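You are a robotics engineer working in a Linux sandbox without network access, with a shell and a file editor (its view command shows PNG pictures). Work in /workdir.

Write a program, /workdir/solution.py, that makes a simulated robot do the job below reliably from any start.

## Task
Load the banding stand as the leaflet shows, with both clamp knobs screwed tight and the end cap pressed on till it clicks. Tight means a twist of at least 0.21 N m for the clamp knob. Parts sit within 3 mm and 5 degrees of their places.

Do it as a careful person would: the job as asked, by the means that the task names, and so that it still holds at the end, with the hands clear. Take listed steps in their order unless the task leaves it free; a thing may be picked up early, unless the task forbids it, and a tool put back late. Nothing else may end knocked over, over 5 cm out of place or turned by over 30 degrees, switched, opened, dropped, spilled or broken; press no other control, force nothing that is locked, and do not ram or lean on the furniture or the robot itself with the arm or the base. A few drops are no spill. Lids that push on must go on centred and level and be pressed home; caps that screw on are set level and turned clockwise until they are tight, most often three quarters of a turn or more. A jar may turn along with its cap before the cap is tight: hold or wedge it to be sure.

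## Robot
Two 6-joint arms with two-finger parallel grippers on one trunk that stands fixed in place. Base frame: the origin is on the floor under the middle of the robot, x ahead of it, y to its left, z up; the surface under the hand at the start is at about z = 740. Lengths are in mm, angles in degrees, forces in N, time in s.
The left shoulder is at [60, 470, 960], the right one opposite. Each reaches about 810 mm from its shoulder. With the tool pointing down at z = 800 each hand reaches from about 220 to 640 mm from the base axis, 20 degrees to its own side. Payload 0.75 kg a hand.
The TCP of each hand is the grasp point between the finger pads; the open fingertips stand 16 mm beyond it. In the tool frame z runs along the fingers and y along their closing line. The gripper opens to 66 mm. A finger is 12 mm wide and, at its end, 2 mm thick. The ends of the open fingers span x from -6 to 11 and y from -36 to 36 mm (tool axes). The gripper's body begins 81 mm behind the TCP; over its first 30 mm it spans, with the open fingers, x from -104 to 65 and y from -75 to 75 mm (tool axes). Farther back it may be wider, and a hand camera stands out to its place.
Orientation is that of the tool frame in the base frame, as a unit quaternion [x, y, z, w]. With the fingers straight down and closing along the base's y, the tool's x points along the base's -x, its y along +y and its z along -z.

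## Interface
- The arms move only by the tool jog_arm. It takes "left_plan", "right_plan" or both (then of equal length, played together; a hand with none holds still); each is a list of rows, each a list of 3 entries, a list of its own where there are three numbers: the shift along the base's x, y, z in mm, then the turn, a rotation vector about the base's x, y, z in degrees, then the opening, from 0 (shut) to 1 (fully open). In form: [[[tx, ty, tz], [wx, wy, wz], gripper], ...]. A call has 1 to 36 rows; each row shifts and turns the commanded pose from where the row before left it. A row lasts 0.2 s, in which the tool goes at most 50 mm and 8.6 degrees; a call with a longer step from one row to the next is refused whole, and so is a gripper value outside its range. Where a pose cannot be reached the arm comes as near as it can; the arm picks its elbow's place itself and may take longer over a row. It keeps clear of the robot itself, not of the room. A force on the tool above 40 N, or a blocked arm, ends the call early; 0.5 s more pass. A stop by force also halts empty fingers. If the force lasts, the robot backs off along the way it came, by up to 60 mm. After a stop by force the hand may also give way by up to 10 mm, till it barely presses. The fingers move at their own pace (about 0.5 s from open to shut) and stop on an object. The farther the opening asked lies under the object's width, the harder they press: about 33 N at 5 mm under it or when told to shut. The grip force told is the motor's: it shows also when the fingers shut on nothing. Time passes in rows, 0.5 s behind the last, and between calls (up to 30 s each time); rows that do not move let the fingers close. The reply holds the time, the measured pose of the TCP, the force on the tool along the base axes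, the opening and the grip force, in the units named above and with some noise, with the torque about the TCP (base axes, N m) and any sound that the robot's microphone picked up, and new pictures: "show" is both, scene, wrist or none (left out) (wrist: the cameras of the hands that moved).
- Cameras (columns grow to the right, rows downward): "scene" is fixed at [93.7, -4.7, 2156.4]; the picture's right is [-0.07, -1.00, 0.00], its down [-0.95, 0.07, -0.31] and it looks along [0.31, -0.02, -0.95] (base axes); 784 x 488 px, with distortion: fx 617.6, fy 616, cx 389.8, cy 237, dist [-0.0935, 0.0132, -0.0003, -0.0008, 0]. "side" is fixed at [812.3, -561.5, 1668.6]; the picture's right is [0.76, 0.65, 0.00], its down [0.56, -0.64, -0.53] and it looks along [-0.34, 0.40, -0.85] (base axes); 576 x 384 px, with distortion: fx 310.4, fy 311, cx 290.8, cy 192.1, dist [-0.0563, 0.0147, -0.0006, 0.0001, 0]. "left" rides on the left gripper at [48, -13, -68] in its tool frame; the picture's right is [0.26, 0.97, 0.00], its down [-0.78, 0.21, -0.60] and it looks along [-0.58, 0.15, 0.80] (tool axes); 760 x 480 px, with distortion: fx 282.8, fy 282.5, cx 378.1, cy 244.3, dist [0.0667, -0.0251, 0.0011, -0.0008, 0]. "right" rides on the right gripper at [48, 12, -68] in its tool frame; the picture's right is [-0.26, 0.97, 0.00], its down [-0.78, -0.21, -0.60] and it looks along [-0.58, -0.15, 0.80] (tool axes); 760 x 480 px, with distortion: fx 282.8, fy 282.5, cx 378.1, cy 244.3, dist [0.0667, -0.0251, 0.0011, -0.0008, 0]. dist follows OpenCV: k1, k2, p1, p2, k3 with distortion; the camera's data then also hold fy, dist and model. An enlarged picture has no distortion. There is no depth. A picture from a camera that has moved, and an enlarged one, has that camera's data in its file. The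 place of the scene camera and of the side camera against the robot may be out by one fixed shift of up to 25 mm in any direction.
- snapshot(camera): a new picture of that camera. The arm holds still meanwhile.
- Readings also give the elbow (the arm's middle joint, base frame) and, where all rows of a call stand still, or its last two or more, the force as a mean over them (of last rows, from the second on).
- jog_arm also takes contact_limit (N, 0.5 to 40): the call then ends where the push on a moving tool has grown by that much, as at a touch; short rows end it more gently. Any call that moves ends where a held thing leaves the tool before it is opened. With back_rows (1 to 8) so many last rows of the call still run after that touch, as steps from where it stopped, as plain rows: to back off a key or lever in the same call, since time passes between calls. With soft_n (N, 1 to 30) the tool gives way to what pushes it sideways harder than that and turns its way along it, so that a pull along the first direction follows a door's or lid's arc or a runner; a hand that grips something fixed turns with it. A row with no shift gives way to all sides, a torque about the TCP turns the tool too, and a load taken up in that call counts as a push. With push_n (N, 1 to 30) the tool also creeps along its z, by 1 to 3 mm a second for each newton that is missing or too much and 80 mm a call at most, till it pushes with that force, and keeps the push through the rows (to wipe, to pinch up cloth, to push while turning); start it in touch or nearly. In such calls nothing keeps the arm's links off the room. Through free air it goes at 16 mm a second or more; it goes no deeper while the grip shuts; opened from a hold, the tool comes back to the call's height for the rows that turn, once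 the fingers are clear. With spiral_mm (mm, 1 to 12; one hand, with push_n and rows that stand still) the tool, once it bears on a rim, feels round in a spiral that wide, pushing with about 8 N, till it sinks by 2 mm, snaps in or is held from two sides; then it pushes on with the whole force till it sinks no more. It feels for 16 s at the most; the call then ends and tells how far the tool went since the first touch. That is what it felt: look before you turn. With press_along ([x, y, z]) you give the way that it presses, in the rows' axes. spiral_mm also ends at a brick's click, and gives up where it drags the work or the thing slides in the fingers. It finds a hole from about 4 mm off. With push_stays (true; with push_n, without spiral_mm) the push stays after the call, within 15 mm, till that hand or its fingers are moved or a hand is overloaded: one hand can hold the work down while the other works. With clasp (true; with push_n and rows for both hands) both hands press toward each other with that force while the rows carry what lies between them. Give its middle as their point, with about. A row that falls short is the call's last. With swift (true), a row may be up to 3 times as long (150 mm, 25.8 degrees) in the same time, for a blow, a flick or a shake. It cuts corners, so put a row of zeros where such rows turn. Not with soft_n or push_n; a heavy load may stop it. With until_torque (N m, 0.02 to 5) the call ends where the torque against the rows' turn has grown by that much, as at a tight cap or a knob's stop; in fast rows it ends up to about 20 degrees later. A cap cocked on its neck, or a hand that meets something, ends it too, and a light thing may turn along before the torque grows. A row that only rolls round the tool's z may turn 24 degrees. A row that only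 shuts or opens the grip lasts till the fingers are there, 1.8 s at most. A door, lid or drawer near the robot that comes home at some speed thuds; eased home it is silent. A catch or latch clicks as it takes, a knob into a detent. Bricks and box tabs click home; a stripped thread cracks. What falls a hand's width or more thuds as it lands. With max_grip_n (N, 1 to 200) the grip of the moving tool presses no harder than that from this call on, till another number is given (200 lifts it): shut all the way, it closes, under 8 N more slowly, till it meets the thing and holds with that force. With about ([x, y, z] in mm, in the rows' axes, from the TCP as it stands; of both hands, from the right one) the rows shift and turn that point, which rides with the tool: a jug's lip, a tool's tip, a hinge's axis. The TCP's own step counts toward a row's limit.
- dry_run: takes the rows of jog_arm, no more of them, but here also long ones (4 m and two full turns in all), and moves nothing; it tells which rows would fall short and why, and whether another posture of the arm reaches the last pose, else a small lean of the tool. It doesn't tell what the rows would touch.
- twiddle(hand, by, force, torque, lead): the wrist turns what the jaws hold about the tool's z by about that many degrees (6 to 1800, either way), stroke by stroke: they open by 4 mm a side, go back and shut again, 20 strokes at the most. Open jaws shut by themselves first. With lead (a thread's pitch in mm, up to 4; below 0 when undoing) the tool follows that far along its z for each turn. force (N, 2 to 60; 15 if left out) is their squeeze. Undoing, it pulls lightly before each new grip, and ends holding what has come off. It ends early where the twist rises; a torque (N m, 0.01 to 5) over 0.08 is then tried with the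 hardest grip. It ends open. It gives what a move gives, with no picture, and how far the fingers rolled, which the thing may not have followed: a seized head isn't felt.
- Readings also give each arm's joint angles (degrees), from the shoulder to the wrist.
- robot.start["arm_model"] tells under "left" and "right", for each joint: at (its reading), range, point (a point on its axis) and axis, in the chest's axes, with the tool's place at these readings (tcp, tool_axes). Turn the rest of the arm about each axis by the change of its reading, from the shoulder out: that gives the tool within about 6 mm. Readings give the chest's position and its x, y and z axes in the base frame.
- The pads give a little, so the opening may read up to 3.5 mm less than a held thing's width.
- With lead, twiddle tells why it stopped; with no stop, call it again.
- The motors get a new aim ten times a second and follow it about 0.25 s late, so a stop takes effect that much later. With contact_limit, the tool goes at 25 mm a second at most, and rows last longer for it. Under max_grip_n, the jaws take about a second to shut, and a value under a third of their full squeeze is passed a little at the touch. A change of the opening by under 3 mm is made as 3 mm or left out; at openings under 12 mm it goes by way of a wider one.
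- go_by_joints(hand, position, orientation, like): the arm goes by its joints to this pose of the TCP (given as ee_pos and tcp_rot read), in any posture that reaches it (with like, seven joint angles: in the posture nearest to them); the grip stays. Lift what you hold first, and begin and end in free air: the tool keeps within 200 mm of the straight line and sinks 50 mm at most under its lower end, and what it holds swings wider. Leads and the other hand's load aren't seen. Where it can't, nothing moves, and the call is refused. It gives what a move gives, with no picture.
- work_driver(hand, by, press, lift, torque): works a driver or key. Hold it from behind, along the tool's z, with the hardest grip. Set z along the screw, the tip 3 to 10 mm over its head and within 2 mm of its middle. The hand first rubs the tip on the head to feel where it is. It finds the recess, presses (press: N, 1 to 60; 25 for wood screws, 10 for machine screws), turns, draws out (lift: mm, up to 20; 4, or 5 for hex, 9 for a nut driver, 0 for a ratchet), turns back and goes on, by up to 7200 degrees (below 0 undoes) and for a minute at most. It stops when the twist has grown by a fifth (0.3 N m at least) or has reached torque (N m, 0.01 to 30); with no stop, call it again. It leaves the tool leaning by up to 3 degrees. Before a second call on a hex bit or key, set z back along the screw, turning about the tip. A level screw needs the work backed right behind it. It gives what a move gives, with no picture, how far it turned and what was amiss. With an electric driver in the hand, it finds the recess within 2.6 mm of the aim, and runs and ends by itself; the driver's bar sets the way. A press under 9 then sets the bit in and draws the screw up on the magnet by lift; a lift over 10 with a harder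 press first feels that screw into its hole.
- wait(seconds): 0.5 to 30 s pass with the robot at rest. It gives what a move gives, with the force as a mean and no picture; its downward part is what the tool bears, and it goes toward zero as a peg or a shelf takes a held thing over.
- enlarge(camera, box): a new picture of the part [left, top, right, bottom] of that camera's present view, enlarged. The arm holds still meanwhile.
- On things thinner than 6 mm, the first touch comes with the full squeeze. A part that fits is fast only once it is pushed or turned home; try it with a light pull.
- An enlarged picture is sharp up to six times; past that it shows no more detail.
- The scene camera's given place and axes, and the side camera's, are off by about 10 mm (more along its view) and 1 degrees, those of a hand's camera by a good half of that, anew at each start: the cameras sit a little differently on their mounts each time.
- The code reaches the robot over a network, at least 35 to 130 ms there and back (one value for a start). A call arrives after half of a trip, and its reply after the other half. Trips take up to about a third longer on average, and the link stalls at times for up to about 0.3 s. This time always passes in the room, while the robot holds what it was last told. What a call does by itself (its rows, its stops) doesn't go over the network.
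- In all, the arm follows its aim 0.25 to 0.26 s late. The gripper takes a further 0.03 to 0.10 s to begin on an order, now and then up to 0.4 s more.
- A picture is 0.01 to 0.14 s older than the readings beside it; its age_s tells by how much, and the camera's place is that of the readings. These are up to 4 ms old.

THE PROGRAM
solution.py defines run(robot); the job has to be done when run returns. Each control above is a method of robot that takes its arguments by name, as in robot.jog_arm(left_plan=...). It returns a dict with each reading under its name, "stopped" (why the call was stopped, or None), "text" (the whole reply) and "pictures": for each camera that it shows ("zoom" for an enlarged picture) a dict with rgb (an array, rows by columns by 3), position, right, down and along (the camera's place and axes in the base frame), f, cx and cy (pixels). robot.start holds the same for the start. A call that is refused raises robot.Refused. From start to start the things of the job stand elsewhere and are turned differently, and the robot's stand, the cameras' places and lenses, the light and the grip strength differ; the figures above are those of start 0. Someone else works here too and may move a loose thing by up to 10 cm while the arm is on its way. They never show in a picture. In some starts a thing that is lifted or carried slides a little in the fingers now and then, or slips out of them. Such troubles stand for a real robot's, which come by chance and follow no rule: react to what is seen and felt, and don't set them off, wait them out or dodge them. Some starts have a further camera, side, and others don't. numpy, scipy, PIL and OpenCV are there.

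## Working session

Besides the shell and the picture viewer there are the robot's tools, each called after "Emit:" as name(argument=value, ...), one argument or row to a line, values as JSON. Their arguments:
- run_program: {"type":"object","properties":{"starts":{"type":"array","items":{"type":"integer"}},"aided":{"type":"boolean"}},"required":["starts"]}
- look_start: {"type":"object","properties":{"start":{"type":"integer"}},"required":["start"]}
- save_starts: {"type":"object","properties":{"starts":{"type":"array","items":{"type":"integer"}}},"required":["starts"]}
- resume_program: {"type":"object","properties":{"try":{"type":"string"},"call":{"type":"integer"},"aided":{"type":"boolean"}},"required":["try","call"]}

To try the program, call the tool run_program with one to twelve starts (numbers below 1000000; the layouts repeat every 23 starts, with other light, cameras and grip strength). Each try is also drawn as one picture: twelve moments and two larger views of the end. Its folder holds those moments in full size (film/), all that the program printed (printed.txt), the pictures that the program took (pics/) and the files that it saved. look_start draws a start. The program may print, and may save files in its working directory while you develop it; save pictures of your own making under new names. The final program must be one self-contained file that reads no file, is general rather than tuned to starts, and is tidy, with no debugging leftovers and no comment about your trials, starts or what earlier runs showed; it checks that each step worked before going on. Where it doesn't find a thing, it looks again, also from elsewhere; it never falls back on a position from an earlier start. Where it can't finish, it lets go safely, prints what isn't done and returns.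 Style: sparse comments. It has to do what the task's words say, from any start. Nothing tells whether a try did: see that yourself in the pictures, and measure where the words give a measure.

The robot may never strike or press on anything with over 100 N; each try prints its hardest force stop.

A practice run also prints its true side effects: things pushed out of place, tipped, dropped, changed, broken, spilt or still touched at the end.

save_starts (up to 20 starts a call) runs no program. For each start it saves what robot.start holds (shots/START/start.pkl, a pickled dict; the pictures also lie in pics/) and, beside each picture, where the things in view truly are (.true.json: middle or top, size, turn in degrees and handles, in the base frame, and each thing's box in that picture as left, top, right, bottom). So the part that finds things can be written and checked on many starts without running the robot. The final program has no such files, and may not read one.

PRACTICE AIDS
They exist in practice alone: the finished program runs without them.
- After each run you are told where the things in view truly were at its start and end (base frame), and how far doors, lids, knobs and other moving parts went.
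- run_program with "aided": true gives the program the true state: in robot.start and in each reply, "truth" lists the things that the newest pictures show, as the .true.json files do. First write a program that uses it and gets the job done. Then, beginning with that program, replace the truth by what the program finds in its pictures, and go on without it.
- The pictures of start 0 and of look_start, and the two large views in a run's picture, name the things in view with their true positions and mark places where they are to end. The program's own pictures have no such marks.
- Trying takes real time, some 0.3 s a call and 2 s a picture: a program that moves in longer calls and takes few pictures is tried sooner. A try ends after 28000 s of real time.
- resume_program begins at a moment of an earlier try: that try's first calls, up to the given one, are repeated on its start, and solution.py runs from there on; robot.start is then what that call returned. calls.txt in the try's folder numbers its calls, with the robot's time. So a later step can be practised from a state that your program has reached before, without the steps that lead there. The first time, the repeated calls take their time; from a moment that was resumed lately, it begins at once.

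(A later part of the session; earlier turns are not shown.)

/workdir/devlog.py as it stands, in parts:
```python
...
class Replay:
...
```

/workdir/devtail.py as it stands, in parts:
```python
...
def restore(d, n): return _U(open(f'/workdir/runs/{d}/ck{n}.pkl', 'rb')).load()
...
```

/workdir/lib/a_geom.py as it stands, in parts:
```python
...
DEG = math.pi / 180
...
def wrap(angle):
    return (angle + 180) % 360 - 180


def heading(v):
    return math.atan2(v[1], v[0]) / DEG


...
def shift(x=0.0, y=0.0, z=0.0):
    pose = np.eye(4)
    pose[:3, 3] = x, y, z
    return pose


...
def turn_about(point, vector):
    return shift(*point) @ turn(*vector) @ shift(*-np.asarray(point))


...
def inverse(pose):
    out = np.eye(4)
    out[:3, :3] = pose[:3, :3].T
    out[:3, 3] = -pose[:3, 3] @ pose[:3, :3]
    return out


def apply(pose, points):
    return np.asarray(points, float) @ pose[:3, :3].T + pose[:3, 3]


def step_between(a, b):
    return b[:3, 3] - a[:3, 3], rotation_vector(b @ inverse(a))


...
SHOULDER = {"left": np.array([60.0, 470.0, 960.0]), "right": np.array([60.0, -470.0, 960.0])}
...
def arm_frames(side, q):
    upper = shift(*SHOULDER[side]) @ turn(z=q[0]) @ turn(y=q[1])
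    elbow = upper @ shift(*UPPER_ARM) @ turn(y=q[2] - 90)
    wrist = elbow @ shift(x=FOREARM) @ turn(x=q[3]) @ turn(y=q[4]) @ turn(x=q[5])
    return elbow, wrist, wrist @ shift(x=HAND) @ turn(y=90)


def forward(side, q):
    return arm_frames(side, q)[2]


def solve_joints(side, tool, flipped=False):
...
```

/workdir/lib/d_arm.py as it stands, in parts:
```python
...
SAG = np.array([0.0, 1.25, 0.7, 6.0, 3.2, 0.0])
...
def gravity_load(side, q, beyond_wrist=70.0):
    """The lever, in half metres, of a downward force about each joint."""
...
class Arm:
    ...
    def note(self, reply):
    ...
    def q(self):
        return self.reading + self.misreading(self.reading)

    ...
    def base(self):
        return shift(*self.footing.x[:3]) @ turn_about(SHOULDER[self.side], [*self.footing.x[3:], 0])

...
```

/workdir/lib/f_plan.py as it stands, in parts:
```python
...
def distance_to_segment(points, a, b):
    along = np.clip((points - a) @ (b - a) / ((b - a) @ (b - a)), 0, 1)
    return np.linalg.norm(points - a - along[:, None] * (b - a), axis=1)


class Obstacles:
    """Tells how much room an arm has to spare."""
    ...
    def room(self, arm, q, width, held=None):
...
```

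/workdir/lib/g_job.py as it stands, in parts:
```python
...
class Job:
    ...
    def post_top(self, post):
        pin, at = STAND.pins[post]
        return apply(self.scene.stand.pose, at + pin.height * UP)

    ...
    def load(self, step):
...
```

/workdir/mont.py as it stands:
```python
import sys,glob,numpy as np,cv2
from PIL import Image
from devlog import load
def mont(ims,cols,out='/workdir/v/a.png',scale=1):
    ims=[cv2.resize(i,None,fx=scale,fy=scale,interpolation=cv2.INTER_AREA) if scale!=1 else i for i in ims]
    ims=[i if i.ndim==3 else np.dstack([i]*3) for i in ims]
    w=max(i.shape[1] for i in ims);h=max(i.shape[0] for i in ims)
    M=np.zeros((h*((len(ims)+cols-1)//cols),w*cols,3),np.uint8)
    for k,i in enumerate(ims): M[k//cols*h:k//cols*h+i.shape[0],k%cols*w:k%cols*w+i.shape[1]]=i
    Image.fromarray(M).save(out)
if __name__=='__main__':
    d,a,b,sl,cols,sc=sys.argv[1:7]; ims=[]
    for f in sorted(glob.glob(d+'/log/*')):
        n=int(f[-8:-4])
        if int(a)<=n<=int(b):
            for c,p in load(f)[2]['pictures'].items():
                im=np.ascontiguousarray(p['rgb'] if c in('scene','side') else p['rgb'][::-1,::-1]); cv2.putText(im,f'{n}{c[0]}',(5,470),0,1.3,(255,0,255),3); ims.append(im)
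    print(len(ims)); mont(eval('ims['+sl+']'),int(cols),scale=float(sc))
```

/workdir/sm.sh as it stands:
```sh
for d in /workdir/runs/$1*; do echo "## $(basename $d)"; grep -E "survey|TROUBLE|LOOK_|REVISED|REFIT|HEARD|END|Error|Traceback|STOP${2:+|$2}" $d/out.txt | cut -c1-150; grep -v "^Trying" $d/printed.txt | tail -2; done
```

```bash
cd /workdir && sed -n 291,540p lib/g_job.py
```

```text
        """Gets a hand empty and clear after a mishap."""
        def rise():
            tool = arm.tool
            if tool[2, 3] < TABLE + 190:
                arm.follow([arm.raised(arm.q, tool[2, 3] + height) for height in range(10, 51, 10)])

        if arm.held and arm.grasps(arm.held):
            try:
                rise()
                self.set_aside(arm)
            except (Trouble, self.robot.Refused) as trouble:
                print(f"While putting it aside: {trouble}.")
        if arm.held:
            self.lose_track(self.let_go(arm, arm.width + 16))
        elif arm.opening < arm.width - 3:
            arm.release(arm.width + 16)
        rise()

    # ------------------------------------------------------------ work at the posts

    def seat_for(self, name, post, height):
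        pin, at = STAND.pins[post]
        return Place(name, shift(*apply(self.scene.stand.pose, at + height * UP)), pin.height - height)

    def post_top(self, post):
        pin, at = STAND.pins[post]
        return apply(self.scene.stand.pose, at + pin.height * UP)

    def viewpoint(self, arm, top, hold):
        """A pose over a post from which, if possible, its tip shows beside the held part."""
        hover = shift(z=24) @ self.tool_for(arm, shift(*top), hold.tool) @ shift(z=-18)
        ahead, obstacles = unit(hover[:3, 0] * [-1, -1, 0]), Obstacles(self.scene)
        for distance in range(0, 25, 4):
            tool = shift(*distance * (ahead + 0.5 * UP)) @ hover
            local, q = inverse(tool @ arm.held.pose), arm.solve(tool)
            if not arm.held.shape.hides(apply(local, [top]), apply(local @ tool, arm.lens()[:3, 3]), 6)[0] \
                    and within_limits(q) and obstacles.room(arm, q, arm.width, arm.held) > 4:
                return tool
        return hover

    def aim_at_post(self, arm, post, view):
        """Where the post's top is, as this arm sees it from here."""
        self.check_stand(view)
        stand, pin = self.scene.stand, STAND.pins[post][0]
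        tip = Round([(r, max(z - pin.height + 25, 0)) for r, z in pin.profile])
        body = Body(tip, shift(*self.post_top(post) - 25 * UP), (0.7, 0.7, 0.4, 0.01, 0.01, 0.01))
        others = [Body(shape, stand.pose @ shift(*at)) for shape, at in stand.shape.pins[3:]] + [arm.held]
        close = arm.magnify(view, body.middle, 3)
        fit_outlines([(close, body)], [body.change], [0.7, 0.5, 0.3, 0.25], others)
        log("tip", body.change.x[:3], round(match_quality(body, [close], others), 2))  #D
        return body.middle + 12.5 * UP

    def home_in(self, arm, tool, point, tolerance):
        """Brings a point of the tool frame to where it is at the given tool pose."""
        for attempt in range(8):
            arm.move(arm.run_up(tool))
            error = apply(arm.tool, point) - apply(tool, point)
            log("home", attempt, error)  #D
            if norm(error[:2]) < tolerance + 0.08 * attempt and abs(error[2]) < 2.5:
                return

    def thread_on(self, arm, post, seat, hold):
        """Gets the held part's bore over a post; returns the post's top and the hold."""
        part = arm.held
        for attempt in range(7):
            hold = self.refit(arm, seat, hold)
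            if attempt:
                arm.move(arm.line(shift(z=20) @ arm.tool, 7))
            self.go(arm, self.viewpoint(arm, self.post_top(post), hold))
            view = arm.look()
            self.check_held(arm, view)
            top = self.aim_at_post(arm, post, view)
            tool = self.tool_for(arm, shift(*top), hold.tool)
            if norm(step_between(hold.tool, tool)[1]) > 8:
                continue
            mouth = apply(inverse(tool), top)
            self.home_in(arm, shift(z=3) @ tool, mouth, 1.2 if part.shape.bore > 5 else 0.5)
            homed = arm.tool
            for depth in (4, 7):
                self.lower(arm, shift(z=tool[2, 3] - depth - homed[2, 3]) @ homed, 3)
                error = apply(arm.tool, mouth) - top
                log("entry", error)  #D
                if error[2] < -2.5 or part.name == KNOB and error[2] < -0.5 and norm(error[:2]) < 1.3:
                    return top, hold
                if arm.force[2] > 6:
                    break
        raise Trouble(f"the {part.name} does not go onto its post")

    def slide_down(self, arm, tool):
        for force in (0, 1, 2, 4, 6):
            if self.lower(arm, shift(z=-0.5) @ tool, 10, force, contact_limit=18) < 2.5:
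                break

    def press_home(self, arm, tool):
        """Pushes the held cap harder and harder until it clicks."""
        self.lower(arm, tool, 3)
        for force in range(3, 40, 3):
            if clicked(arm) or arm.force[2] > 34 or arm.tool[2, 3] < tool[2, 3] - 8:
                break
            arm.follow([arm.pushing(arm.q, force)], touching=True)
            log("press", force, *step_between(tool, arm.tool), arm.force, arm.width)  #D

    def mount(self, arm, post, seat, hold):
        part, arm.heard = arm.held, ""
        top, hold = self.thread_on(arm, post, seat, hold)
        tool = self.tool_for(arm, shift(*top - seat.entry * UP), hold.tool)
        if part.name == KNOB:
            self.start_thread(arm, top, self.tool_for(arm, shift(*top - 2 * UP), hold.tool))
        elif part.name == CAP:
            self.press_home(arm, tool)
        else:
            self.slide_down(arm, tool)
        self.let_go(arm, hold.opening)
        part.fast = part.name == CAP and clicked(arm)
        self.back_off(arm, part)
        self.check_on_post(part, arm.look())

    # ------------------------------------------------------------ the knobs

    def start_thread(self, arm, axis, tool):
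        obstacles = Obstacles(self.scene)
        path = (arm.solve(screwed(tool, axis, angle)) for angle in range(0, 151, ARC_STEP))
        path = itertools.takewhile(lambda q: fit_to_turn(arm, obstacles, q), path)
        arm.follow([arm.pushing(q, 1.0) for q in path], rest=1, touching=True)
        log("started", apply(arm.tool, arm.held.pose[:3, 3]) - axis, arm.force, step_between(tool, arm.tool)[1])  #D

    def wind(self, arm, axis, angle, free):
        """Turns the gripped knob, briskly while it must run free and then step by step; tells whether it is tight."""
        tool, done, twists = arm.tool, 0.0, [0.0]
        if free > 15:
            done = min(angle, free)
            path = [screwed(tool, axis, a) for a in np.linspace(0, done, math.ceil(done / 7) + 1)[1:]]
            if arm.follow(arm.through(path), touching=True, until_torque=0.35):
                done = (heading(tool[:3, 1]) - heading(arm.tool[:3, 1]) + 10) % 360 - 10
            log("wind", round(done), arm.force, arm.torque * 100)  #D
        while done < angle and arm.width > 20:
            done += 8 if twists[-1] < TIGHT / 2 else 4
            arm.follow(arm.through([screwed(tool, axis, done)]), touching=True)
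            twists.append(arm.torque @ arm.tool[:3, 2] / arm.tool[2, 2])
            log("twist", done, round(twists[-1], 2), arm.torque[2], arm.width)  #D
            if min(twists[-2:]) > TIGHT:
                return True
        return False

    def screw_tight(self, knob, step):
        scene, turned, way_back = self.scene, 0, []
        obstacles, lowest = Obstacles(scene, knob), self.seat_for(*step).part.pose[:3, 3]
        arm, lean = max(itertools.product(self.arms, LEANS), key=lambda way: len(turning_arc(way[0], obstacles, lowest, way[1])))
        while turned < 3200:
            axis = knob.pose[:3, 3]
            arc = turning_arc(arm, Obstacles(scene, knob), axis, lean)
            spare = (len(arc) - 1) % (30 // ARC_STEP)
            arc = arc[spare // 2:len(arc) - (spare + 1) // 2]
            if len(arc) < 2:
                raise Trouble("there is no room to turn the knob")
            arm.opening = KNOB_OPENING
            if way_back:
                here = min(range(len(arc)), key=lambda i: np.abs(arm.solve(arc[i]) - arm.q).max())
                arm.move(way_back + arm.through([shift(z=14) @ tool for tool in arc[here::-1]]), rest=1)
            else:
                self.go(arm, shift(z=18) @ arc[0])
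            self.check_on_post(knob, arm.look())
            gap = knob.middle[2] - self.seat_for(*step).part.middle[2]
            log("stroke", arm.side, lean, 5 * len(arc) - 5, turned, round(gap, 1), truth("stand"))  #D
            tool = shift(*knob.middle - knob.shape.middle - axis) @ arc[0]
            self.close_in(arm, knob, tool, shift(z=14) @ tool, 2.2)
            angle = ARC_STEP * (len(arc) - 1)
            tight = self.wind(arm, knob.middle, angle, (gap - 1) * 360 / THREAD_PITCH)
            arm.release(KNOB_OPENING)
            if tight and gap < 2.5:
                knob.fast = True
                self.back_off(arm, knob)
                return self.check_on_post(knob, arm.look())
            turned, way_back = turned + angle, arm.line(shift(z=14) @ arm.tool, 7)
        raise Trouble("the knob does not get tight")

    # ------------------------------------------------------------ the steps

    def advance(self, step):
        """Makes the next move of a step; tells whether the step is done instead."""
        name, post, height = step
        part = self.locate(self.seat_for(*step))
        seat = self.seat_for(*step)
        off = part.middle - seat.part.middle
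        centred = norm(off[:2]) < 2.8 and part.tilt < 4.5
        on_post = norm(off[:2]) < part.shape.radius and off[2] > -3
        if on_post: log("seated", off, round(part.tilt, 1))  #D
        if centred and abs(off[2]) < 2.5 and (part.fast or name not in (KNOB, CAP)):
            self.scene.count_as_loaded(part, STAND.pins[post][1] + height * UP)
            return True
        if centred and name == KNOB:
            self.screw_tight(part, step)
            return False
        start = Place(name, part.pose, max(seat.entry - off[2], 0) if on_post else None)
        move = plan_transfer(self.scene, self.arms, part, start, seat)
        self.pick(move.arm, part, start, move.source)
        if move.goal is seat:
            self.mount(move.arm, post, seat, move.target)
        else:
            self.put_down(move.arm, move.goal, move.target)
        return False

    def load(self, step):
        mishaps, unsure = 0, False
        for _ in range(24):
            try:
                if unsure:
                    unsure = False
                    self.look_all_over(SURVEY_SHIFTS[mishaps % 3])
                checkpoint(self, step[0])  #D
                if self.advance(step):
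                    return
            except (Trouble, self.robot.Refused) as trouble:
                log("TROUBLE", trouble)  #D
                mishaps += 1
                if isinstance(trouble, Lost) or mishaps > 8:
                    raise
                print(f"Trying again: {trouble}.")
                unsure = isinstance(trouble, Astray) or mishaps % 3 == 0
                for arm in self.arms:
                    self.withdraw(arm)
        raise Trouble(f"the {step[0]} does not stay in its place")

    def work(self):
        try:
            if not self.scene.stand:
                self.get_bearings()
            for step in LEAFLET[len(self.scene.loaded):]:
                self.load(step)
            print("The stand is loaded, the end cap has clicked and both knobs are tight.")
        except (Trouble, self.robot.Refused) as trouble:
            left = ", ".join(step[0] for step in LEAFLET[len(self.scene.loaded):])
            print(f"Cannot finish: {trouble}. Not done: {left}.")
        for arm in self.arms:
            try:
                self.withdraw(arm)
                self.park(arm)
            except (Trouble, self.robot.Refused) as trouble:
                print(f"The {arm.side} arm is not parked: {trouble}.")


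def run(robot):
    Job(robot).work()
```

```bash
cd /workdir && ls runs | tail -8; cat dev.py; bash sm.sh 018 | cut -c1-130 | head -90
```

```text
013_start4
014_start4
015_start4
016_start4
017_start4
018_start1
018_start2
018_start4
import glob,json,time,sys,os
os.environ['OMP_NUM_THREADS']=os.environ['OPENBLAS_NUM_THREADS']='1'
for _f in sorted(glob.glob('/workdir/lib/*.py')): exec(compile(open(_f).read(),_f,'exec'))
from devlog import *
exec(open("/workdir/devtail.py").read())
from mont import mont
cv2.setNumThreads(1)
np.set_printoptions(precision=2,suppress=True,linewidth=200)
def rgb_of(v): return ((v.tones/3000.)**2-12).clip(0,255).astype(np.uint8)
def overlay(v,bodies,k=1,crop=None,others=None,gamma=.75):
    im=cv2.resize((255*(rgb_of(v)/255)**gamma).astype(np.uint8),None,fx=k,fy=k,interpolation=cv2.INTER_CUBIC)
    for b in bodies:
        for u in Sighting(v,b,bodies if others is None else others).pixels: cv2.circle(im,tuple(np.rint((u+.5)*k-.5).astype(int)),1 if k>1 else 0,(255,0,255),-1)
    if crop is not None:
        u=(v.project(crop[0])*k).astype(int); w=crop[1]; im=cv2.getRectSubPix(im,(2*w,2*w),tuple(map(float,u)))
    return np.ascontiguousarray(im[::-1,::-1])
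def survey_data(d,last=56):
    R=Replay(d); arms={h:Arm(R,h) for h in SHOULDER}; views=[]; T={}
    for n in range(3,last):
        nm,k,r=load(f'{d}/log/{n:04d}.pkl')
        if 'left_ee_pos' in r:
            for a in arms.values(): a.note(r)
        for t in r.get('truth',[]): T[t['name'],tuple(np.round(np.array(t['centre'])/20))]=t
        for c,p in r['pictures'].items():
            if c in arms: views.append(View(arms[c],p))
    return list(arms.values()),views,list(T.values())
def err(b,T):
    name=b.name or ('stand base' if b.shape is STAND else 'hub board')
    t=min((t for t in T if all(w in t['name'] for w in name.split())),key=lambda t:norm(t['centre'][:2]-b.middle[:2]))
    return b.middle-t['centre'],(b.tilt-t['tilt'] if b.name else wrap(heading(b.pose[:3,0])-t['yaw']))
## 018_start1
57 survey []
90 TROUBLE the stand is not where it was
149 REVISED []
156 LOOK_FOR brake disc 230 3 0.0 None
210 REVISED []
221 TROUBLE the stand is not where it was
270 REVISED []
277 LOOK_FOR brake disc 230 3 0.0 None
331 REVISED []
342 TROUBLE the stand is not where it was
401 REVISED []
408 LOOK_FOR brake disc 230 3 0.0 None
462 REVISED []
473 TROUBLE the stand is not where it was
532 REVISED []
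539 LOOK_FOR brake disc 230 3 0.0 None
593 REVISED []
604 TROUBLE the stand is not where it was
653 REVISED []
660 LOOK_FOR brake disc 230 3 0.0 None
714 REVISED []
728 TROUBLE the stand is not where it was
787 REVISED []
794 LOOK_FOR brake disc 230 3 0.0 None
848 REVISED []
859 TROUBLE the stand is not where it was
918 REVISED []
925 LOOK_FOR brake disc 230 3 0.0 None
979 REVISED []
991 TROUBLE the stand is not where it was
1040 REVISED []
1047 LOOK_FOR brake disc 230 3 0.0 None
1101 REVISED []
1112 TROUBLE the stand is not where it was
1118 END t 1906.4 cpu 99
Cannot finish: the stand is not where it was. Not done: brake disc, green hub, yellow hub, paper roll, film reel, guide roller, ke
## 018_start2
57 survey []
71 STOP stopped in row 4 (right hand): the force on the tool changed by as much as was asked; the commanded 
114 STOP stopped in row 4 (left hand): the force on the tool changed by as much as was asked; the commanded p
126 TROUBLE the brake disc is not where it was
133 LOOK_ON_POST 3 0.89 (array([-0.3,  0.4, -0. ]), 1)
252 TROUBLE the stand is not where it was
311 REVISED []
318 LOOK_FOR guide roller 230 3 0.75 (array([336.1, 103.3, 750.7]), 91)
324 LOOK_FOR guide roller 130 3 0.74 (array([336.1, 103.5, 751.5]), 90)
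335 TROUBLE the stand is not where it was
384 REVISED ['guide roller']
390 LOOK_FOR guide roller 130 3 0.6 (array([ 300.6, -157.8,  750.8]), 90)
396 LOOK_FOR guide roller 230 3 0.75 (array([ 303.6, -153.5,  751.3]), 90)
402 LOOK_FOR guide roller 130 3 0.49 (array([ 301.3, -151.4,  751.1]), 90)
412 TROUBLE the stand is not where it was
471 REVISED []
477 LOOK_FOR guide roller 230 3 0.78 (array([ 362.9, -121.3,  750.9]), 90)
483 LOOK_FOR guide roller 130 3 0.79 (array([ 362.8, -121.5,  751.3]), 90)
500 TROUBLE the guide roller is not where it was
507 LOOK_FOR guide roller 230 3 0.75 (array([ 389.6, -250.8,  750.9]), 90)
513 LOOK_FOR guide roller 130 3 0.43 (array([ 390.9, -248.7,  751.3]), 90)
523 TROUBLE the stand is not where it was
572 REVISED ['guide roller']
578 LOOK_FOR guide roller 130 3 0.81 (array([ 301.8, -155.3,  750.9]), 90)
584 LOOK_FOR guide roller 230 3 0.76 (array([ 301.8, -155.2,  750.9]), 90)
590 LOOK_FOR guide roller 130 3 0.57 (array([ 291.1, -168.7,  751.1]), 90)
600 TROUBLE the stand is not where it was
659 REVISED []
665 LOOK_FOR guide roller 230 3 0.75 (array([ 363.5, -152.7,  751. ]), 90)
671 LOOK_FOR guide roller 130 3 0.79 (array([ 363.3, -152.6,  751.2]), 90)
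688 TROUBLE the guide roller is not where it was
695 LOOK_FOR guide roller 230 3 0.73 (array([ 423., -252.,  751.]), 91)
701 LOOK_FOR guide roller 130 3 0.81 (array([ 422.7, -252.4,  751.3]), 90)
711 TROUBLE the stand is not where it was
760 REVISED []
766 LOOK_FOR guide roller 230 3 0.52 (array([ 305.2, -151.7,  750.8]), 88)
772 LOOK_FOR guide roller 130 3 0.55 (array([ 303.9, -150.9,  751.3]), 90)
782 TROUBLE the stand is not where it was
788 END t 1350.8 cpu 107
Cannot finish: the stand is not where it was. Not done: guide roller, keeper disc, blue hub, end cap, clamp knob, clamp knob.
## 018_start4
57 survey []
90 STOP stopped in row 3 (left hand): the force on the tool changed by as much as was asked; the commanded p
150 TROUBLE the stand is not where it was
209 REVISED []
215 LOOK_FOR yellow hub 230 3 0.02 (array([ 301.4, -168.8,  763.8]), 123)
269 REVISED []
286 STOP stopped in row 5 (left hand): the force on the tool changed by as much as was asked; the commanded p
287 STOP stopped in row 3 (left hand): the force on the tool changed by as much as was asked; the commanded p
288 STOP stopped in row 11 (left hand): the force on the tool changed by as much as was asked; the commanded 
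289 STOP stopped in row 3 (left hand): the force on the tool changed by as much as was asked; the commanded p
439 HEARD snap
```

```bash
cd /workdir && cat mont.py; grep -E "^(8[0-9]|90) " runs/018_start1/out.txt | cut -c1-170; echo; grep -E "^(14[0-9]|150) " runs/018_start4/out.txt | cut -c1-170; echo; grep -E "^(24[5-9]|25[0-2]) " runs/018_start2/out.txt | cut -c1-170; ls runs/018_start1/ck* | head -3;  ls runs/018_start4/ck* runs/018_start2/ck*| xargs -n1 basename | tr '\n' ' '; grep -h "confirm  " runs/018_start4/out.txt | awk '{print $1":"$3}' | tr '\n' ' '
```

```text
import sys,glob,numpy as np,cv2
from PIL import Image
from devlog import load
def mont(ims,cols,out='/workdir/v/a.png',scale=1):
    ims=[cv2.resize(i,None,fx=scale,fy=scale,interpolation=cv2.INTER_AREA) if scale!=1 else i for i in ims]
    ims=[i if i.ndim==3 else np.dstack([i]*3) for i in ims]
    w=max(i.shape[1] for i in ims);h=max(i.shape[0] for i in ims)
    M=np.zeros((h*((len(ims)+cols-1)//cols),w*cols,3),np.uint8)
    for k,i in enumerate(ims): M[k//cols*h:k//cols*h+i.shape[0],k%cols*w:k%cols*w+i.shape[1]]=i
    Image.fromarray(M).save(out)
if __name__=='__main__':
    d,a,b,sl,cols,sc=sys.argv[1:7]; ims=[]
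    for f in sorted(glob.glob(d+'/log/*')):
        n=int(f[-8:-4])
        if int(a)<=n<=int(b):
            for c,p in load(f)[2]['pictures'].items():
                im=np.ascontiguousarray(p['rgb'] if c in('scene','side') else p['rgb'][::-1,::-1]); cv2.putText(im,f'{n}{c[0]}',(5,470),0,1.3,(255,0,255),3); ims.append(im)
    print(len(ims)); mont(eval('ims['+sl+']'),int(cols),scale=float(sc))
80 confirm brake disc 0.94 [-0.6  0.6  0.1] [-0.  0.  0.]
82 confirm brake disc 0.9 [-0.2 -0.2  0.2] [-0.1  0.   0. ]
83 close_in [ 0.3 -0.6  1.8] [-2.4  3.1  0.6]
84 close_in [-0.3 -0.2  1.6] [-2.1  1.   1.9]
85 close_in [-0.7  0.6 -0.2] [-3.5  3.9  3.7]
86 width 42.5 44
88 confirm brake disc 0.88 [-0.   0.2 -0.8] [-0.2  0.4  0.2]
90 confirm brake disc 0.91 [ 0.2 -0.2  0.3] [ 0.3  0.1 -0.2]
90 confirm  0.0 [0.4 0.3 0. ] [ 0.   0.  -0.1]
90 TROUBLE the stand is not where it was

140 confirm  0.72 [-0.  -0.2 -0. ] [0.  0.  0.1]
140 confirm green hub 0.82 [-0.3 -0.5 -0.5] [-0.2  0.3  0. ]
140 ==== CHECKPOINT green hub t None cpu 29
140 seated [-0.6  0.  -0.1] 0.0
140 ==== CHECKPOINT yellow hub t None cpu 29
140 plan yellow hub right 5.1 direct tilt 0 (1.6, 31, [4, 30, 115, -40, 51, 133]) (1.6, 31, [46, 54, 60, -21, 39, 40])
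142 confirm yellow hub 0.91 [-1.  -0.1  0.5] [ 0. -0.  0.]
144 confirm yellow hub 0.92 [-0.3  0.1  0.1] [ 0. -0.  0.]
145 close_in [ 0.1 -0.1  0.3] [-1.2  0.1  0.9]
146 width 35.1 36.6
148 confirm yellow hub 0.89 [ 0.4 -0.   0. ] [-0.1  0.2  0. ]
150 confirm yellow hub 0.94 [0.1 0.  0. ] [-0.   0.2  0. ]
150 confirm  0.0 [ 0.1 -0.1 -0. ] [-0.   0.   0.1]
150 TROUBLE the stand is not where it was

246 confirm guide roller 0.93 [0.2 0.3 0.4] [ 0.1 -0.   0. ]
247 close_in [ 0.  -0.5  0.2] [ 0.7 -0.7  1.2]
248 width 20.2 22
250 confirm guide roller 0.92 [ 0.3  0.  -1. ] [ 0.1  0.1 -0.1]
252 confirm guide roller 0.87 [ 0. -0.  0.] [ 0.  0. -0.]
252 confirm  0.0 [-0.1  1.  -0.1] [ 0.   0.  -0.8]
252 TROUBLE the stand is not where it was
runs/018_start1/ck1040.pkl
runs/018_start1/ck149.pkl
runs/018_start1/ck270.pkl
ck122.pkl ck127.pkl ck133.pkl ck148.pkl ck168.pkl ck183.pkl ck203.pkl ck223.pkl ck242.pkl ck311.pkl ck390.pkl ck471.pkl ck498.pkl ck501.pkl ck57.pkl ck578.pkl ck659.pkl ck686.pkl ck689.pkl ck760.pkl ck79.pkl ck98.pkl ck115.pkl ck140.pkl ck209.pkl ck294.pkl ck315.pkl ck335.pkl ck350.pkl ck373.pkl ck394.pkl ck416.pkl ck443.pkl ck462.pkl ck57.pkl ck583.pkl ck606.pkl ck75.pkl ck819.pkl ck98.pkl 67:0.68 75:0.67 86:0.52 98:0.64 126:0.69 132:0.69 140:0.72 150:0.0 209:0.82 209:0.87 209:0.65 269:0.81 269:0.88 269:0.63 280:0.63 294:0.61 305:0.83 315:0.77 326:0.56 335:0.55 361:0.72 373:0.72 384:0.65 394:0.61 405:0.53 416:0.61 427:0.71 443:0.73 453:0.64 462:0.8 465:0.7 474:0.73 483:0.75 492:0.74 510:0.74 559:0.69 583:0.73 594:0.72 606:0.71 609:0.79 616:0.79 623:0.8 630:0.78 637:0.76 644:0.73 651:0.74 658:0.74 665:0.71 672:0.72 679:0.75 686:0.73 693:0.72 700:0.71 707:0.74 714:0.7 721:0.75 739:0.76 757:0.8 775:0.75 793:0.77 811:0.77 819:0.86 
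```

```bash
cd /workdir && python - <<'E'
from dev import *
ims=[]
for d,n in (('018_start1',90),('018_start4',150),('018_start2',252),('018_start4',280)):
    nm,k,e=load(f'runs/{d}/log/{n:04d}.pkl')
    ims+= [np.ascontiguousarray(p['rgb'][::-1,::-1]) for p in e['pictures'].values()]
mont(ims,2,scale=0.8)
E
```

```text
(no output)
```

View /workdir/v/a.png

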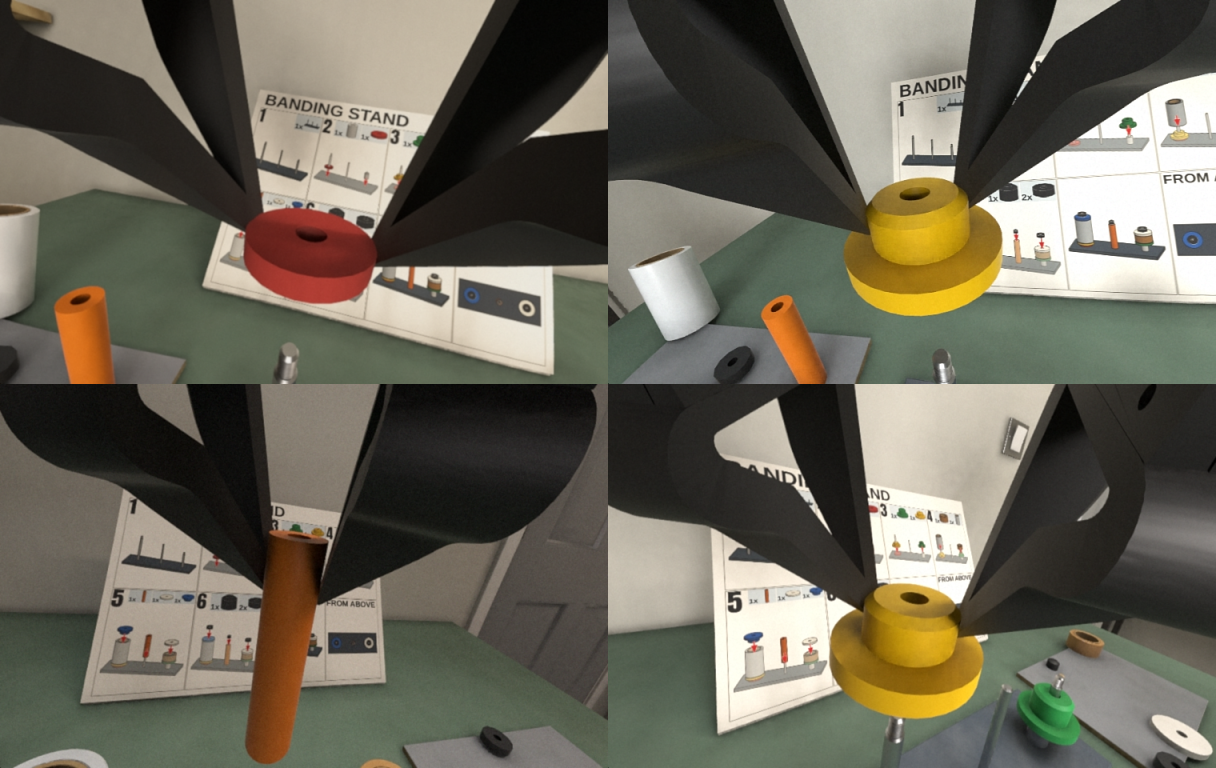

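```bash
cd /workdir && grep -E " (tip|home|entry|press|started|seated) " runs/018_start4/out.txt | cut -c1-120 | head -90
```

```text
68 tip [0.3 0.1 0. ] 0.64
69 home 0 [ 0.8 -0.9  0.7]
70 entry [ 0.6 -1.3 -3.9]
75 seated [ 0.1 -0.4  1.2] 0.4
87 tip [0.2 0.1 0.1] 0.67
88 home 0 [-0.3 -0.7  0.9]
89 entry [-0.3 -1.  -3.3]
98 seated [-1.5  1.   0.2] 0.1
127 tip [ 0.1 -0.1  0. ] 0.7
128 home 0 [0.6 0.6 0.8]
129 entry [ 0.9  1.2 -0.8]
133 tip [ 0.1 -0.   0. ] 0.64
134 home 0 [ 0.3 -0.6  0.5]
135 entry [ 1.2 -0.5 -4.3]
140 seated [-0.6  0.  -0.1] 0.0
281 tip [ 0.3 -0.2  0.1] 0.71
282 home 0 [-1.3 -0.7 -0.5]
283 home 1 [-0.   1.5 -0.4]
284 home 2 [ 0.3 -0.2 -0.8]
285 entry [ 0.6  0.2 -4. ]
294 seated [-1.2  0.8  0.3] 0.2
306 tip [0. 0. 0.] 0.0
307 home 0 [ 2.2 -0.   0.2]
308 home 1 [ 1.2 -1.6 -0.4]
309 home 2 [ 0.8 -0.6  0.8]
310 entry [ 0.3 -0.5 -4.6]
315 seated [-0.   1.  -1.1] 0.2
327 tip [0. 0. 0.] 0.0
328 home 0 [-0.4  0.8 -0.6]
329 entry [-0.8  0.  -1.1]
330 entry [-0.7  1.1 -3.9]
335 seated [-0.3 -0.4 -1.4] 0.7
362 tip [ 0.  -0.1 -0. ] 0.68
363 home 0 [ 0.1 -0.7  0.5]
364 home 1 [-1.   0.4  0.5]
365 home 2 [-0.8  0.3 -0. ]
366 home 3 [-0.1  1.2 -1.4]
367 home 4 [-0.6 -0.4 -0.4]
368 entry [-0.1  0.8 -3.5]
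373 seated [ 0.8 -0.5  0.7] 0.1
385 tip [0. 0. 0.] 0.0
386 home 0 [ 0.1 -0.8  0.1]
387 entry [ 0.5 -0.2 -4.8]
394 seated [ 0.1 -0.5  0.3] 0.4
406 tip [0.4 0.  0.2] 0.69
407 home 0 [ 0.2 -0.7 -0.1]
408 entry [-0.  -0.5 -3.8]
416 seated [ 0.9 -0.5 -0.2] 0.5
428 tip [0.2 0.5 0.2] 0.87
429 home 0 [ 0.2 -0.6 -0.3]
430 home 1 [-0.5 -0.4 -0.1]
431 home 2 [ 1.2 -1.1  1.2]
432 home 3 [ 0.6 -0.8  0.5]
433 home 4 [-1.  -0.7 -1.2]
434 home 5 [2.  0.4 0.8]
435 home 6 [-0.8 -0.5 -0.5]
436 entry [-0.7 -0.3 -3.7]
438 press 3 [-0.1 -0.1  0.6] [ 0.4  0.3 -0.2] [ 0.4 -0.2 12.4] 17.0
439 press 6 [-0.3 -0.4 -0.6] [ 0.4  0.2 -0.1] [ 2.3  0.9 17.7] 17.0
443 seated [ 0.2  0.4 -0.8] 0.3
454 tip [-0.   0.1  0. ] 0.71
455 home 0 [ 1.7 -0.5 -0.2]
456 home 1 [ 0.  -0.2  1.4]
457 entry [ 0.7 -0.2 -1.7]
458 started [-1.9 -1.  -2.8] [-6.5 -4.3  3.3] [  -0.6   -0.2 -149.6]
462 seated [-0.5 -0.4  4.7] 0.4
583 seated [ 0.1  0.3 -0.9] 0.2
595 tip [-0.2  0.3 -0.1] 0.64
596 home 0 [ 0.5  1.1 -1. ]
597 home 1 [-0.6 -0.7 -0.9]
598 home 2 [ 0.9 -0.4  1.8]
599 home 3 [ 0.4 -0.7  0.2]
600 home 4 [0.6 0.4 0.6]
601 entry [ 1.  -0.7 -1.9]
602 started [ 0.5 -0.6 -1.9] [-3.6  3.5  1.5] [ -0.4  -0.3 -20. ]
606 seated [ 0.9 -1.7  5. ] 0.5
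819 seated [-0.2  0.5 -0.6] 0.1
```

```bash
cd /workdir && grep -E "^(28[0-9]|29[0-4]) .*(lower|STOP)" runs/018_start4/out.txt | cut -c1-110; echo;  grep -E " (stroke|wind) " runs/018_start4/out.txt | cut -c1-100 | awk 'NR%3==1'; grep -E " twist " runs/018_start4/out.txt | awk '{printf "%s:%s ", $1, $4} END{print ""}' | cut -c1-1500; grep -E "^(10[5-9]|11[0-9]|12[0-7]) " runs/018_start2/out.txt | cut -c1-150
```

```text
285 lower 0.0 [ 0.2  0.3 -0. ] [ 1.5 -0.8  0.9] 34.4
286 STOP stopped in row 5 (left hand): the force on the tool changed by as much as was asked; the commanded p
286 lower 0 [ 0.4 -0.3 97.2] [-4.9  4.2 -0.9] 34.4
287 STOP stopped in row 3 (left hand): the force on the tool changed by as much as was asked; the commanded p
287 lower 1 [ 0.2  0.3 93. ] [-1.2  0.8 -3.1] 34.4
288 STOP stopped in row 11 (left hand): the force on the tool changed by as much as was asked; the commanded 
288 lower 2 [-0.4 -0.1 12.5] [ 4.8 -5.6 -4.2] 34.4
289 STOP stopped in row 3 (left hand): the force on the tool changed by as much as was asked; the commanded p
289 lower 4 [ 0.8  0.  12.9] [-1.1  0.6 -1.1] 34.4
290 lower 6 [-0.2  0.5  0. ] [ 2.5 -1.2 13.5] 34.4

465 stroke right 0 330 0 5.2 [([526.0, -133.0, 813.0], -95.0)]
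478 wind 330 [ 1.5  1.  -1.1] [ -4. -27.   0.]
492 stroke right 0 330 990 1.9 [([526.0, -133.0, 813.0], -95.0)]
559 stroke right 0 330 1650 0.2 [([525.0, -133.0, 813.0], -95.0)]
616 stroke right 37 90 90 6.1 [([525.0, -133.0, 813.0], -95.0)]
626 wind 90 [-5.  -3.9  0.6] [20.  3.  9.]
637 stroke right 37 90 360 5.0 [([525.0, -133.0, 813.0], -95.0)]
647 wind 90 [-4.4 -4.7 -0.2] [22. -4.  4.]
658 stroke right 37 90 630 4.1 [([525.0, -133.0, 813.0], -95.0)]
668 wind 90 [-5.3 -6.8  1. ] [21.  6.  7.]
679 stroke right 37 90 900 2.9 [([525.0, -133.0, 813.0], -95.0)]
689 wind 90 [-6.3 -6.9  0.6] [12. 10.  8.]
700 stroke right 37 90 1170 2.0 [([525.0, -133.0, 813.0], -95.0)]
710 wind 90 [-4.8 -5.7  0.2] [25.  4.  5.]
721 stroke right 37 90 1440 1.0 [([525.0, -133.0, 813.0], -95.0)]
775 stroke right 37 90 1710 0.3 [([525.0, -133.0, 813.0], -95.0)]
497:-0.0 498:0.03 499:0.01 500:0.05 501:0.02 502:0.03 503:0.02 504:0.05 505:0.04 513:0.04 514:0.05 515:0.07 516:0.06 517:0.05 518:0.03 519:0.07 520:0.11 521:0.02 522:0.07 523:0.11 524:0.12 525:0.1 526:0.09 527:0.04 528:0.07 529:0.05 530:0.08 531:0.1 532:0.0 533:0.03 534:0.04 535:-0.01 536:0.04 537:-0.01 538:0.06 539:0.06 540:0.03 541:0.05 542:0.06 543:0.03 544:0.05 545:0.05 546:0.03 547:0.1 548:0.09 549:0.04 550:0.04 551:0.09 552:0.06 553:0.06 554:0.06 562:0.03 563:0.01 564:0.04 565:0.05 566:0.01 567:0.05 568:0.05 569:0.0 570:0.1 571:0.08 572:0.12 573:0.17 574:0.2 575:0.24 576:0.26 577:0.33 578:0.35 579:0.41 724:-0.18 725:-0.07 726:0.01 727:-0.03 728:-0.01 729:-0.04 730:-0.13 731:-0.07 732:-0.05 733:-0.07 734:-0.06 735:-0.15 742:0.08 743:-0.04 744:0.01 745:-0.03 746:-0.06 747:-0.06 748:-0.1 749:-0.05 750:-0.06 751:-0.12 752:-0.11 753:-0.19 760:-0.04 761:0.07 762:-0.04 763:0.0 764:-0.01 765:-0.07 766:-0.03 767:-0.1 768:-0.09 769:-0.12 770:-0.05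 771:-0.11 778:-0.02 779:-0.0 780:0.02 781:0.01 782:-0.08 783:-0.13 784:-0.1 785:-0.14 786:-0.1 787:-0.13 788:-0.13 789:-0.14 796:0.03 797:0.0 798:-0.03 799:0.01 800:-0.03 801:0.0 802:-0.05 803:0.06 804:0.11 805:0.16 806:0.3 807:0.4 814:0.39 815:0.45 
105 width 42.1 44
107 confirm brake disc 0.89 [-0.3  0.1 -0.4] [-0.  -0.1  0. ]
109 confirm brake disc 0.83 [ 0.1  0.  -0.1] [ 0.   0.2 -0. ]
109 confirm  0.64 [-0.1  0.5  0.3] [ 0.   0.  -0.3]
110 tip [0.5 0.2 0.2] 0.67
111 home 0 [ 0.5 -1.2  0.9]
112 home 1 [ 0.7 -0.1  1.3]
113 lower 0.0 [ 0.2 -0.1  0. ] [0.8 0.1 1.2] 42.1
113 entry [ 0.9 -0.2 -4. ]
114 STOP stopped in row 4 (left hand): the force on the tool changed by as much as was asked; the commanded p
114 lower 0 [  1.3  -0.2 110.6] [ 3.  -1.9 -2.6] 41.6
115 lower 1 [ 1.2  0.3 10.3] [ 6.8 -4.4  4.7] 41.6
116 lower 2 [1.1 0.2 9.7] [ 5.8 -4.5  7.6] 41.6
117 lower 4 [0.9 0.3 7.7] [ 8.7 -6.   9.8] 41.6
118 lower 6 [0.9 0.5 4.2] [14.1 -9.5  6.4] 41.6
122 confirm  0.73 [-0.7  0.2  0.2] [-0.   0.   0.1]
122 confirm brake disc 0.37 [-0.3 -0.   0.9] [-0.1  0.2 -0. ]
122 ==== CHECKPOINT brake disc t None cpu 25
122 seated [1.8 0.5 4.5] 0.6
122 plan brake disc left 5.2 direct tilt 1 (1.3, 37, [-23, 57, 60, -43, 61, 97]) (1.9, 37, [-43, 48, 81, 50, 33, -82])
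124 confirm brake disc 0.4 [-2.3  4.1 -0.1] [-0.  0.  0.]
126 confirm brake disc 0.29 [-1.3  1.4 -0.2] [-0.  0. -0.]
126 TROUBLE the brake disc is not where it was
127 ==== CHECKPOINT brake disc t 225.3 cpu 25
```

```bash
cd /workdir && python - <<'E'
from dev import *
import dev
d='018_start2'
dev._R=Replay('runs/'+d)
job,_=restore(d,122)
arm=job.arms[0]
ob=Obstacles(job.scene,[p for p in job.scene.parts if p.name=='brake disc'][0])
for n in (114,115,116,117,118):
    nm,k,e=load(f'runs/{d}/log/{n:04d}.pkl'); arm.note(e)
    elbow,wrist,tool=arm.base()@arm_frames(arm.side,arm.q)
    P=ob.points; L=apply(inverse(tool),P)
    ds=distance_to_segment(P,wrist[:3,3],elbow[:3,3])
    print(n,arm.tool[:3,3],arm.force,arm.torque,round(ob.room(arm,arm.q,arm.width),1),ds.min().round(), [apply(inverse(tool),job.post_top(i)) for i in range(3)])
d='018_start4'
for n in list(range(778,790))+list(range(796,808))+[814,815]:
    nm,k,e=load(f'runs/{d}/log/{n:04d}.pkl'); R=Rotation.from_quat(e['right_tcp_rot']).as_matrix(); t=np.array(e['right_wrist_torque']); print(n,t,np.array(e['right_contact_force']),round(t@R[:,2]/R[2,2],2),round(heading(R[:,1]),1))
E
python mont.py runs/018_start2 122 126 : 2 0.7
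```

```text
114 [542.38 129.56 884.79] [ 3.  -1.9 -2.6] [-0.1  -0.27 -0.1 ] 13.4 196.0 [array([-1.13,  0.08, -2.01]), array([  6.75, -99.42,  22.27]), array([  15.24, -198.92,   47.35])]
115 [542.21 129.99 784.54] [ 6.8 -4.4  4.7] [ 0.08 -0.19  0.04] 9.7 130.0 [array([-61.17,  -1.65, -82.28]), array([ -52.63, -101.04,  -57.74]), array([ -43.49, -200.41,  -32.4 ])]
116 [542.11 129.89 783.94] [ 5.8 -4.5  7.6] [ 0.03 -0.1   0.1 ] 9.7 129.0 [array([-61.46,  -1.83, -82.81]), array([ -52.7 , -101.16,  -58.13]), array([ -43.36, -200.48,  -32.64])]
117 [541.99 130.   781.92] [ 8.7 -6.   9.8] [ 0.03 -0.27  0.06] 8.4 129.0 [array([-63.06,  -1.69, -84.13]), array([ -54.48, -101.08,  -59.61]), array([ -45.3 , -200.45,  -34.29])]
118 [541.98 130.22 778.41] [14.1 -9.5  6.4] [-0.09 -0.21  0.1 ] 5.5 127.0 [array([-65.  ,  -2.04, -87.06]), array([ -56.27, -101.42,  -62.58]), array([ -46.95, -200.79,  -37.3 ])]
778 [0.02 0.14 0.09] [ 5.1  2.4 -0.4] -0.03 167.8
779 [-0.06  0.1   0.06] [3.9 1.5 0.8] -0.01 160.0
780 [-0.06  0.1   0.07] [3.1 1.7 0.8] 0.01 151.9
781 [0.   0.13 0.09] [1.9 1.4 1.3] 0.0 143.6
782 [-0.02  0.18  0.01] [ 4.6  3.7 -0.2] -0.09 135.0
783 [0.08 0.23 0.03] [ 6.2  6.4 -0.4] -0.13 126.8
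784 [0.16 0.04 0.02] [-1.9 -2.7  0.2] -0.09 118.8
785 [0.18 0.1  0.02] [-1.9 -2.5  0.2] -0.13 111.1
786 [0.19 0.12 0.06] [-2.8 -3.5  0.7] -0.09 102.9
787 [0.23 0.09 0.05] [-3.9 -3.9 -0.4] -0.12 95.2
788 [0.23 0.1  0.05] [-4.9 -4.4  0.8] -0.11 87.1
789 [ 0.24 -0.02  0.04] [-6.7 -8.2  0. ] -0.12 79.2
796 [0.04 0.09 0.1 ] [ 6.3  4.9 -1. ] 0.02 168.1
797 [-0.02  0.1   0.07] [ 6.6  3.1 -1. ] -0.01 160.0
798 [-0.08  0.16  0.06] [ 7.8  6.1 -0.5] -0.04 151.6
799 [-0.12  0.1   0.03] [ 5.3  3.9 -0.4] 0.01 143.7
800 [-0.07  0.21  0.06] [ 6.1  5.3 -1.8] -0.04 135.5
801 [0.15 0.06 0.12] [ 6.3  6.3 -2.7] 0.01 127.2
802 [0.15 0.14 0.11] [-1.8 -2.2  0.6] -0.04 119.0
803 [0.19 0.08 0.22] [-3.  -3.5 -0.1] 0.07 111.3
804 [0.2  0.02 0.26] [-5.1 -5.4  1.3] 0.12 104.0
805 [0.27 0.02 0.37] [-4.  -4.9 -0.5] 0.18 96.2
806 [ 0.24 -0.01  0.48] [-2.7 -5.2  0.4] 0.32 88.8
807 [-0.01  0.06  0.39] [-4.2 -5.  -0.2] 0.4 85.3
814 [-0.05  0.33  0.63] [5.  1.8 1.5] 0.37 169.7
815 [-0.03  0.37  0.71] [6.1 2.5 0.3] 0.42 166.0
3
```

View /workdir/v/a.png

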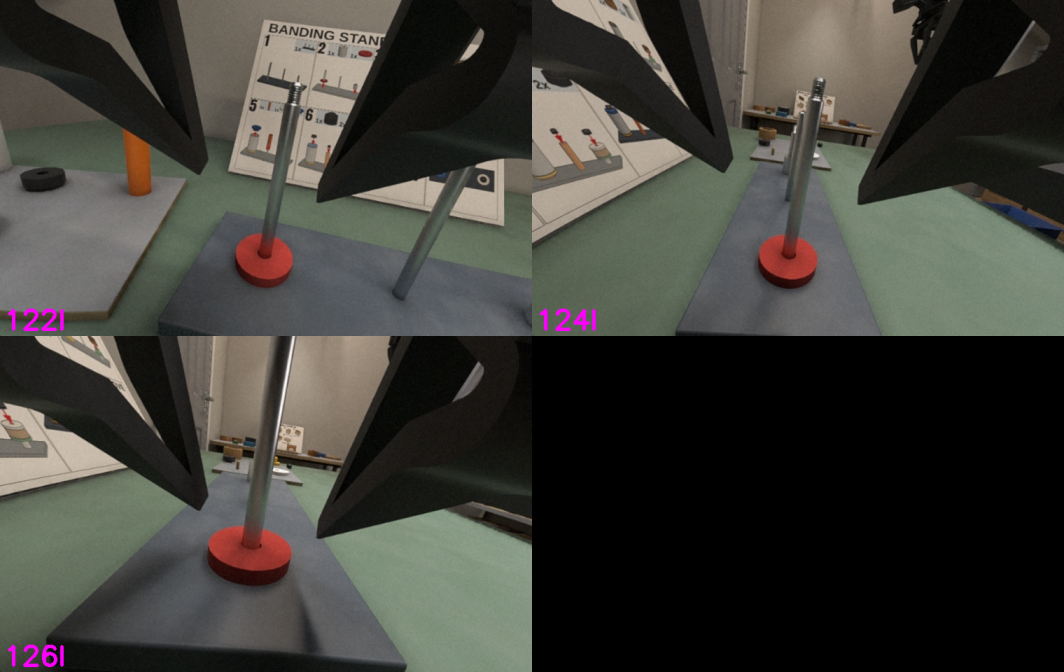

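```bash
cd /workdir && cat > t11.py <<'E'
from dev import *
def jac(side,q):
    T=forward(side,q); J=np.zeros((6,6))
    for j in range(6):
        d=q.copy(); d[j]+=1e-3; m,s=step_between(T,forward(side,d)); J[:3,j]=m/1e-3/DEG/1000; J[3:,j]=s/1e-3
    return J
def series(d):
    out={s:[] for s in SHOULDER}; aim={}
    for f in sorted(glob.glob(f'runs/{d}/log/*.pkl')):
        nm,k,e=pickle.load(open(f,'rb')); n=int(f[-8:-4])
        if nm not in('start','jog_arm'): continue
        for s in SHOULDER:
            T=shift(*e[s+'_ee_pos']); T[:3,:3]=Rotation.from_quat(e[s+'_tcp_rot']).as_matrix(); q=solve_joints(s,T)
            if nm=='start': aim[s]=forward(s,q-SAG*gravity_load(s,q)); continue
            if s+'_plan' not in k: continue
            if e['stopped']: aim[s]=forward(s,q-SAG*gravity_load(s,q)); out[s].append(None); continue
            for m,w,g in k[s+'_plan']: aim[s]=shift(*m)@turn_about(aim[s][:3,3],w)@aim[s]
            c=solve_joints(s,aim[s])
            if c is None: out[s].append(None); continue
            tau=jac(s,q).T@np.r_[e[s+'_contact_force'],e[s+'_wrist_torque']]
            out[s].append((n,q,wrap(c-q),tau))
    return out
if __name__=='__main__':
  for d in sys.argv[1:]:
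    for s,L in series(d).items():
        D=[(b[0],b[2]-a[2],b[3]-a[3]) for a,b in zip(L,L[1:]) if a and b and np.abs(a[1]-b[1]).max()<10]
        if len(D)<10: continue
        X=np.array([x[1] for x in D]); Y=-np.array([x[2] for x in D])
        k=(X*Y).sum(0)/(X*X).sum(0); print(d,s,len(D),'k Nm/deg',np.array2string(k,precision=3),'corr',np.array([np.corrcoef(X[:,j],Y[:,j])[0,1] for j in range(6)]),'sdX',X.std(0))
E
python t11.py 018_start4 018_start2 018_start1 017_start4; python - <<'E'
import pickle
print(pickle.load(open('/workdir/runs/018_start2/log/0114.pkl','rb'))[2]['stopped'])
print(pickle.load(open('/workdir/runs/018_start4/log/0288.pkl','rb'))[2]['stopped'])
E
```

```text
018_start4 left 72 k Nm/deg [0.224 1.727 1.449 0.026 0.876 0.019] corr [0.05 0.74 0.51 0.08 0.45 0.2 ] sdX [0.13 0.98 0.52 0.42 0.39 0.48]
018_start4 right 295 k Nm/deg [ 1.429  0.853  1.084  0.133 -0.205  0.067] corr [ 0.27  0.36  0.4   0.17 -0.06  0.51] sdX [0.11 0.62 0.51 0.27 0.38 0.44]
018_start2 left 46 k Nm/deg [0.458 1.445 2.185 0.098 0.878 0.037] corr [0.08 0.73 0.72 0.19 0.44 0.39] sdX [0.08 0.81 0.46 0.46 0.33 0.52]
018_start2 right 108 k Nm/deg [ 0.797  0.899  1.883 -0.063  1.158  0.03 ] corr [ 0.15  0.64  0.63 -0.09  0.38  0.22] sdX [0.1  0.91 0.4  0.2  0.34 0.28]
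018_start1 left 78 k Nm/deg [-0.794  0.682  1.624 -0.006  0.638  0.017] corr [-0.19  0.42  0.84 -0.04  0.26  0.39] sdX [0.13 0.65 0.6  1.05 0.34 1.11]
018_start1 right 11 k Nm/deg [-1.342  0.572  1.016 -0.226 -0.356 -0.104] corr [-0.38  0.45  0.74 -0.35 -0.26 -0.64] sdX [0.09 0.69 0.65 0.13 0.42 0.23]
017_start4 right 41 k Nm/deg [0.707 0.531 0.887 0.202 0.226 0.131] corr [0.18 0.14 0.31 0.2  0.17 0.78] sdX [0.09 0.16 0.42 0.17 0.33 0.46]
stopped in row 4 (left hand): the force on the tool changed by as much as was asked; the commanded pose now lies on the row's line, as far along as the tool got
stopped in row 11 (left hand): the force on the tool changed by as much as was asked; the commanded pose now lies on the row's line, as far along as the tool got
```

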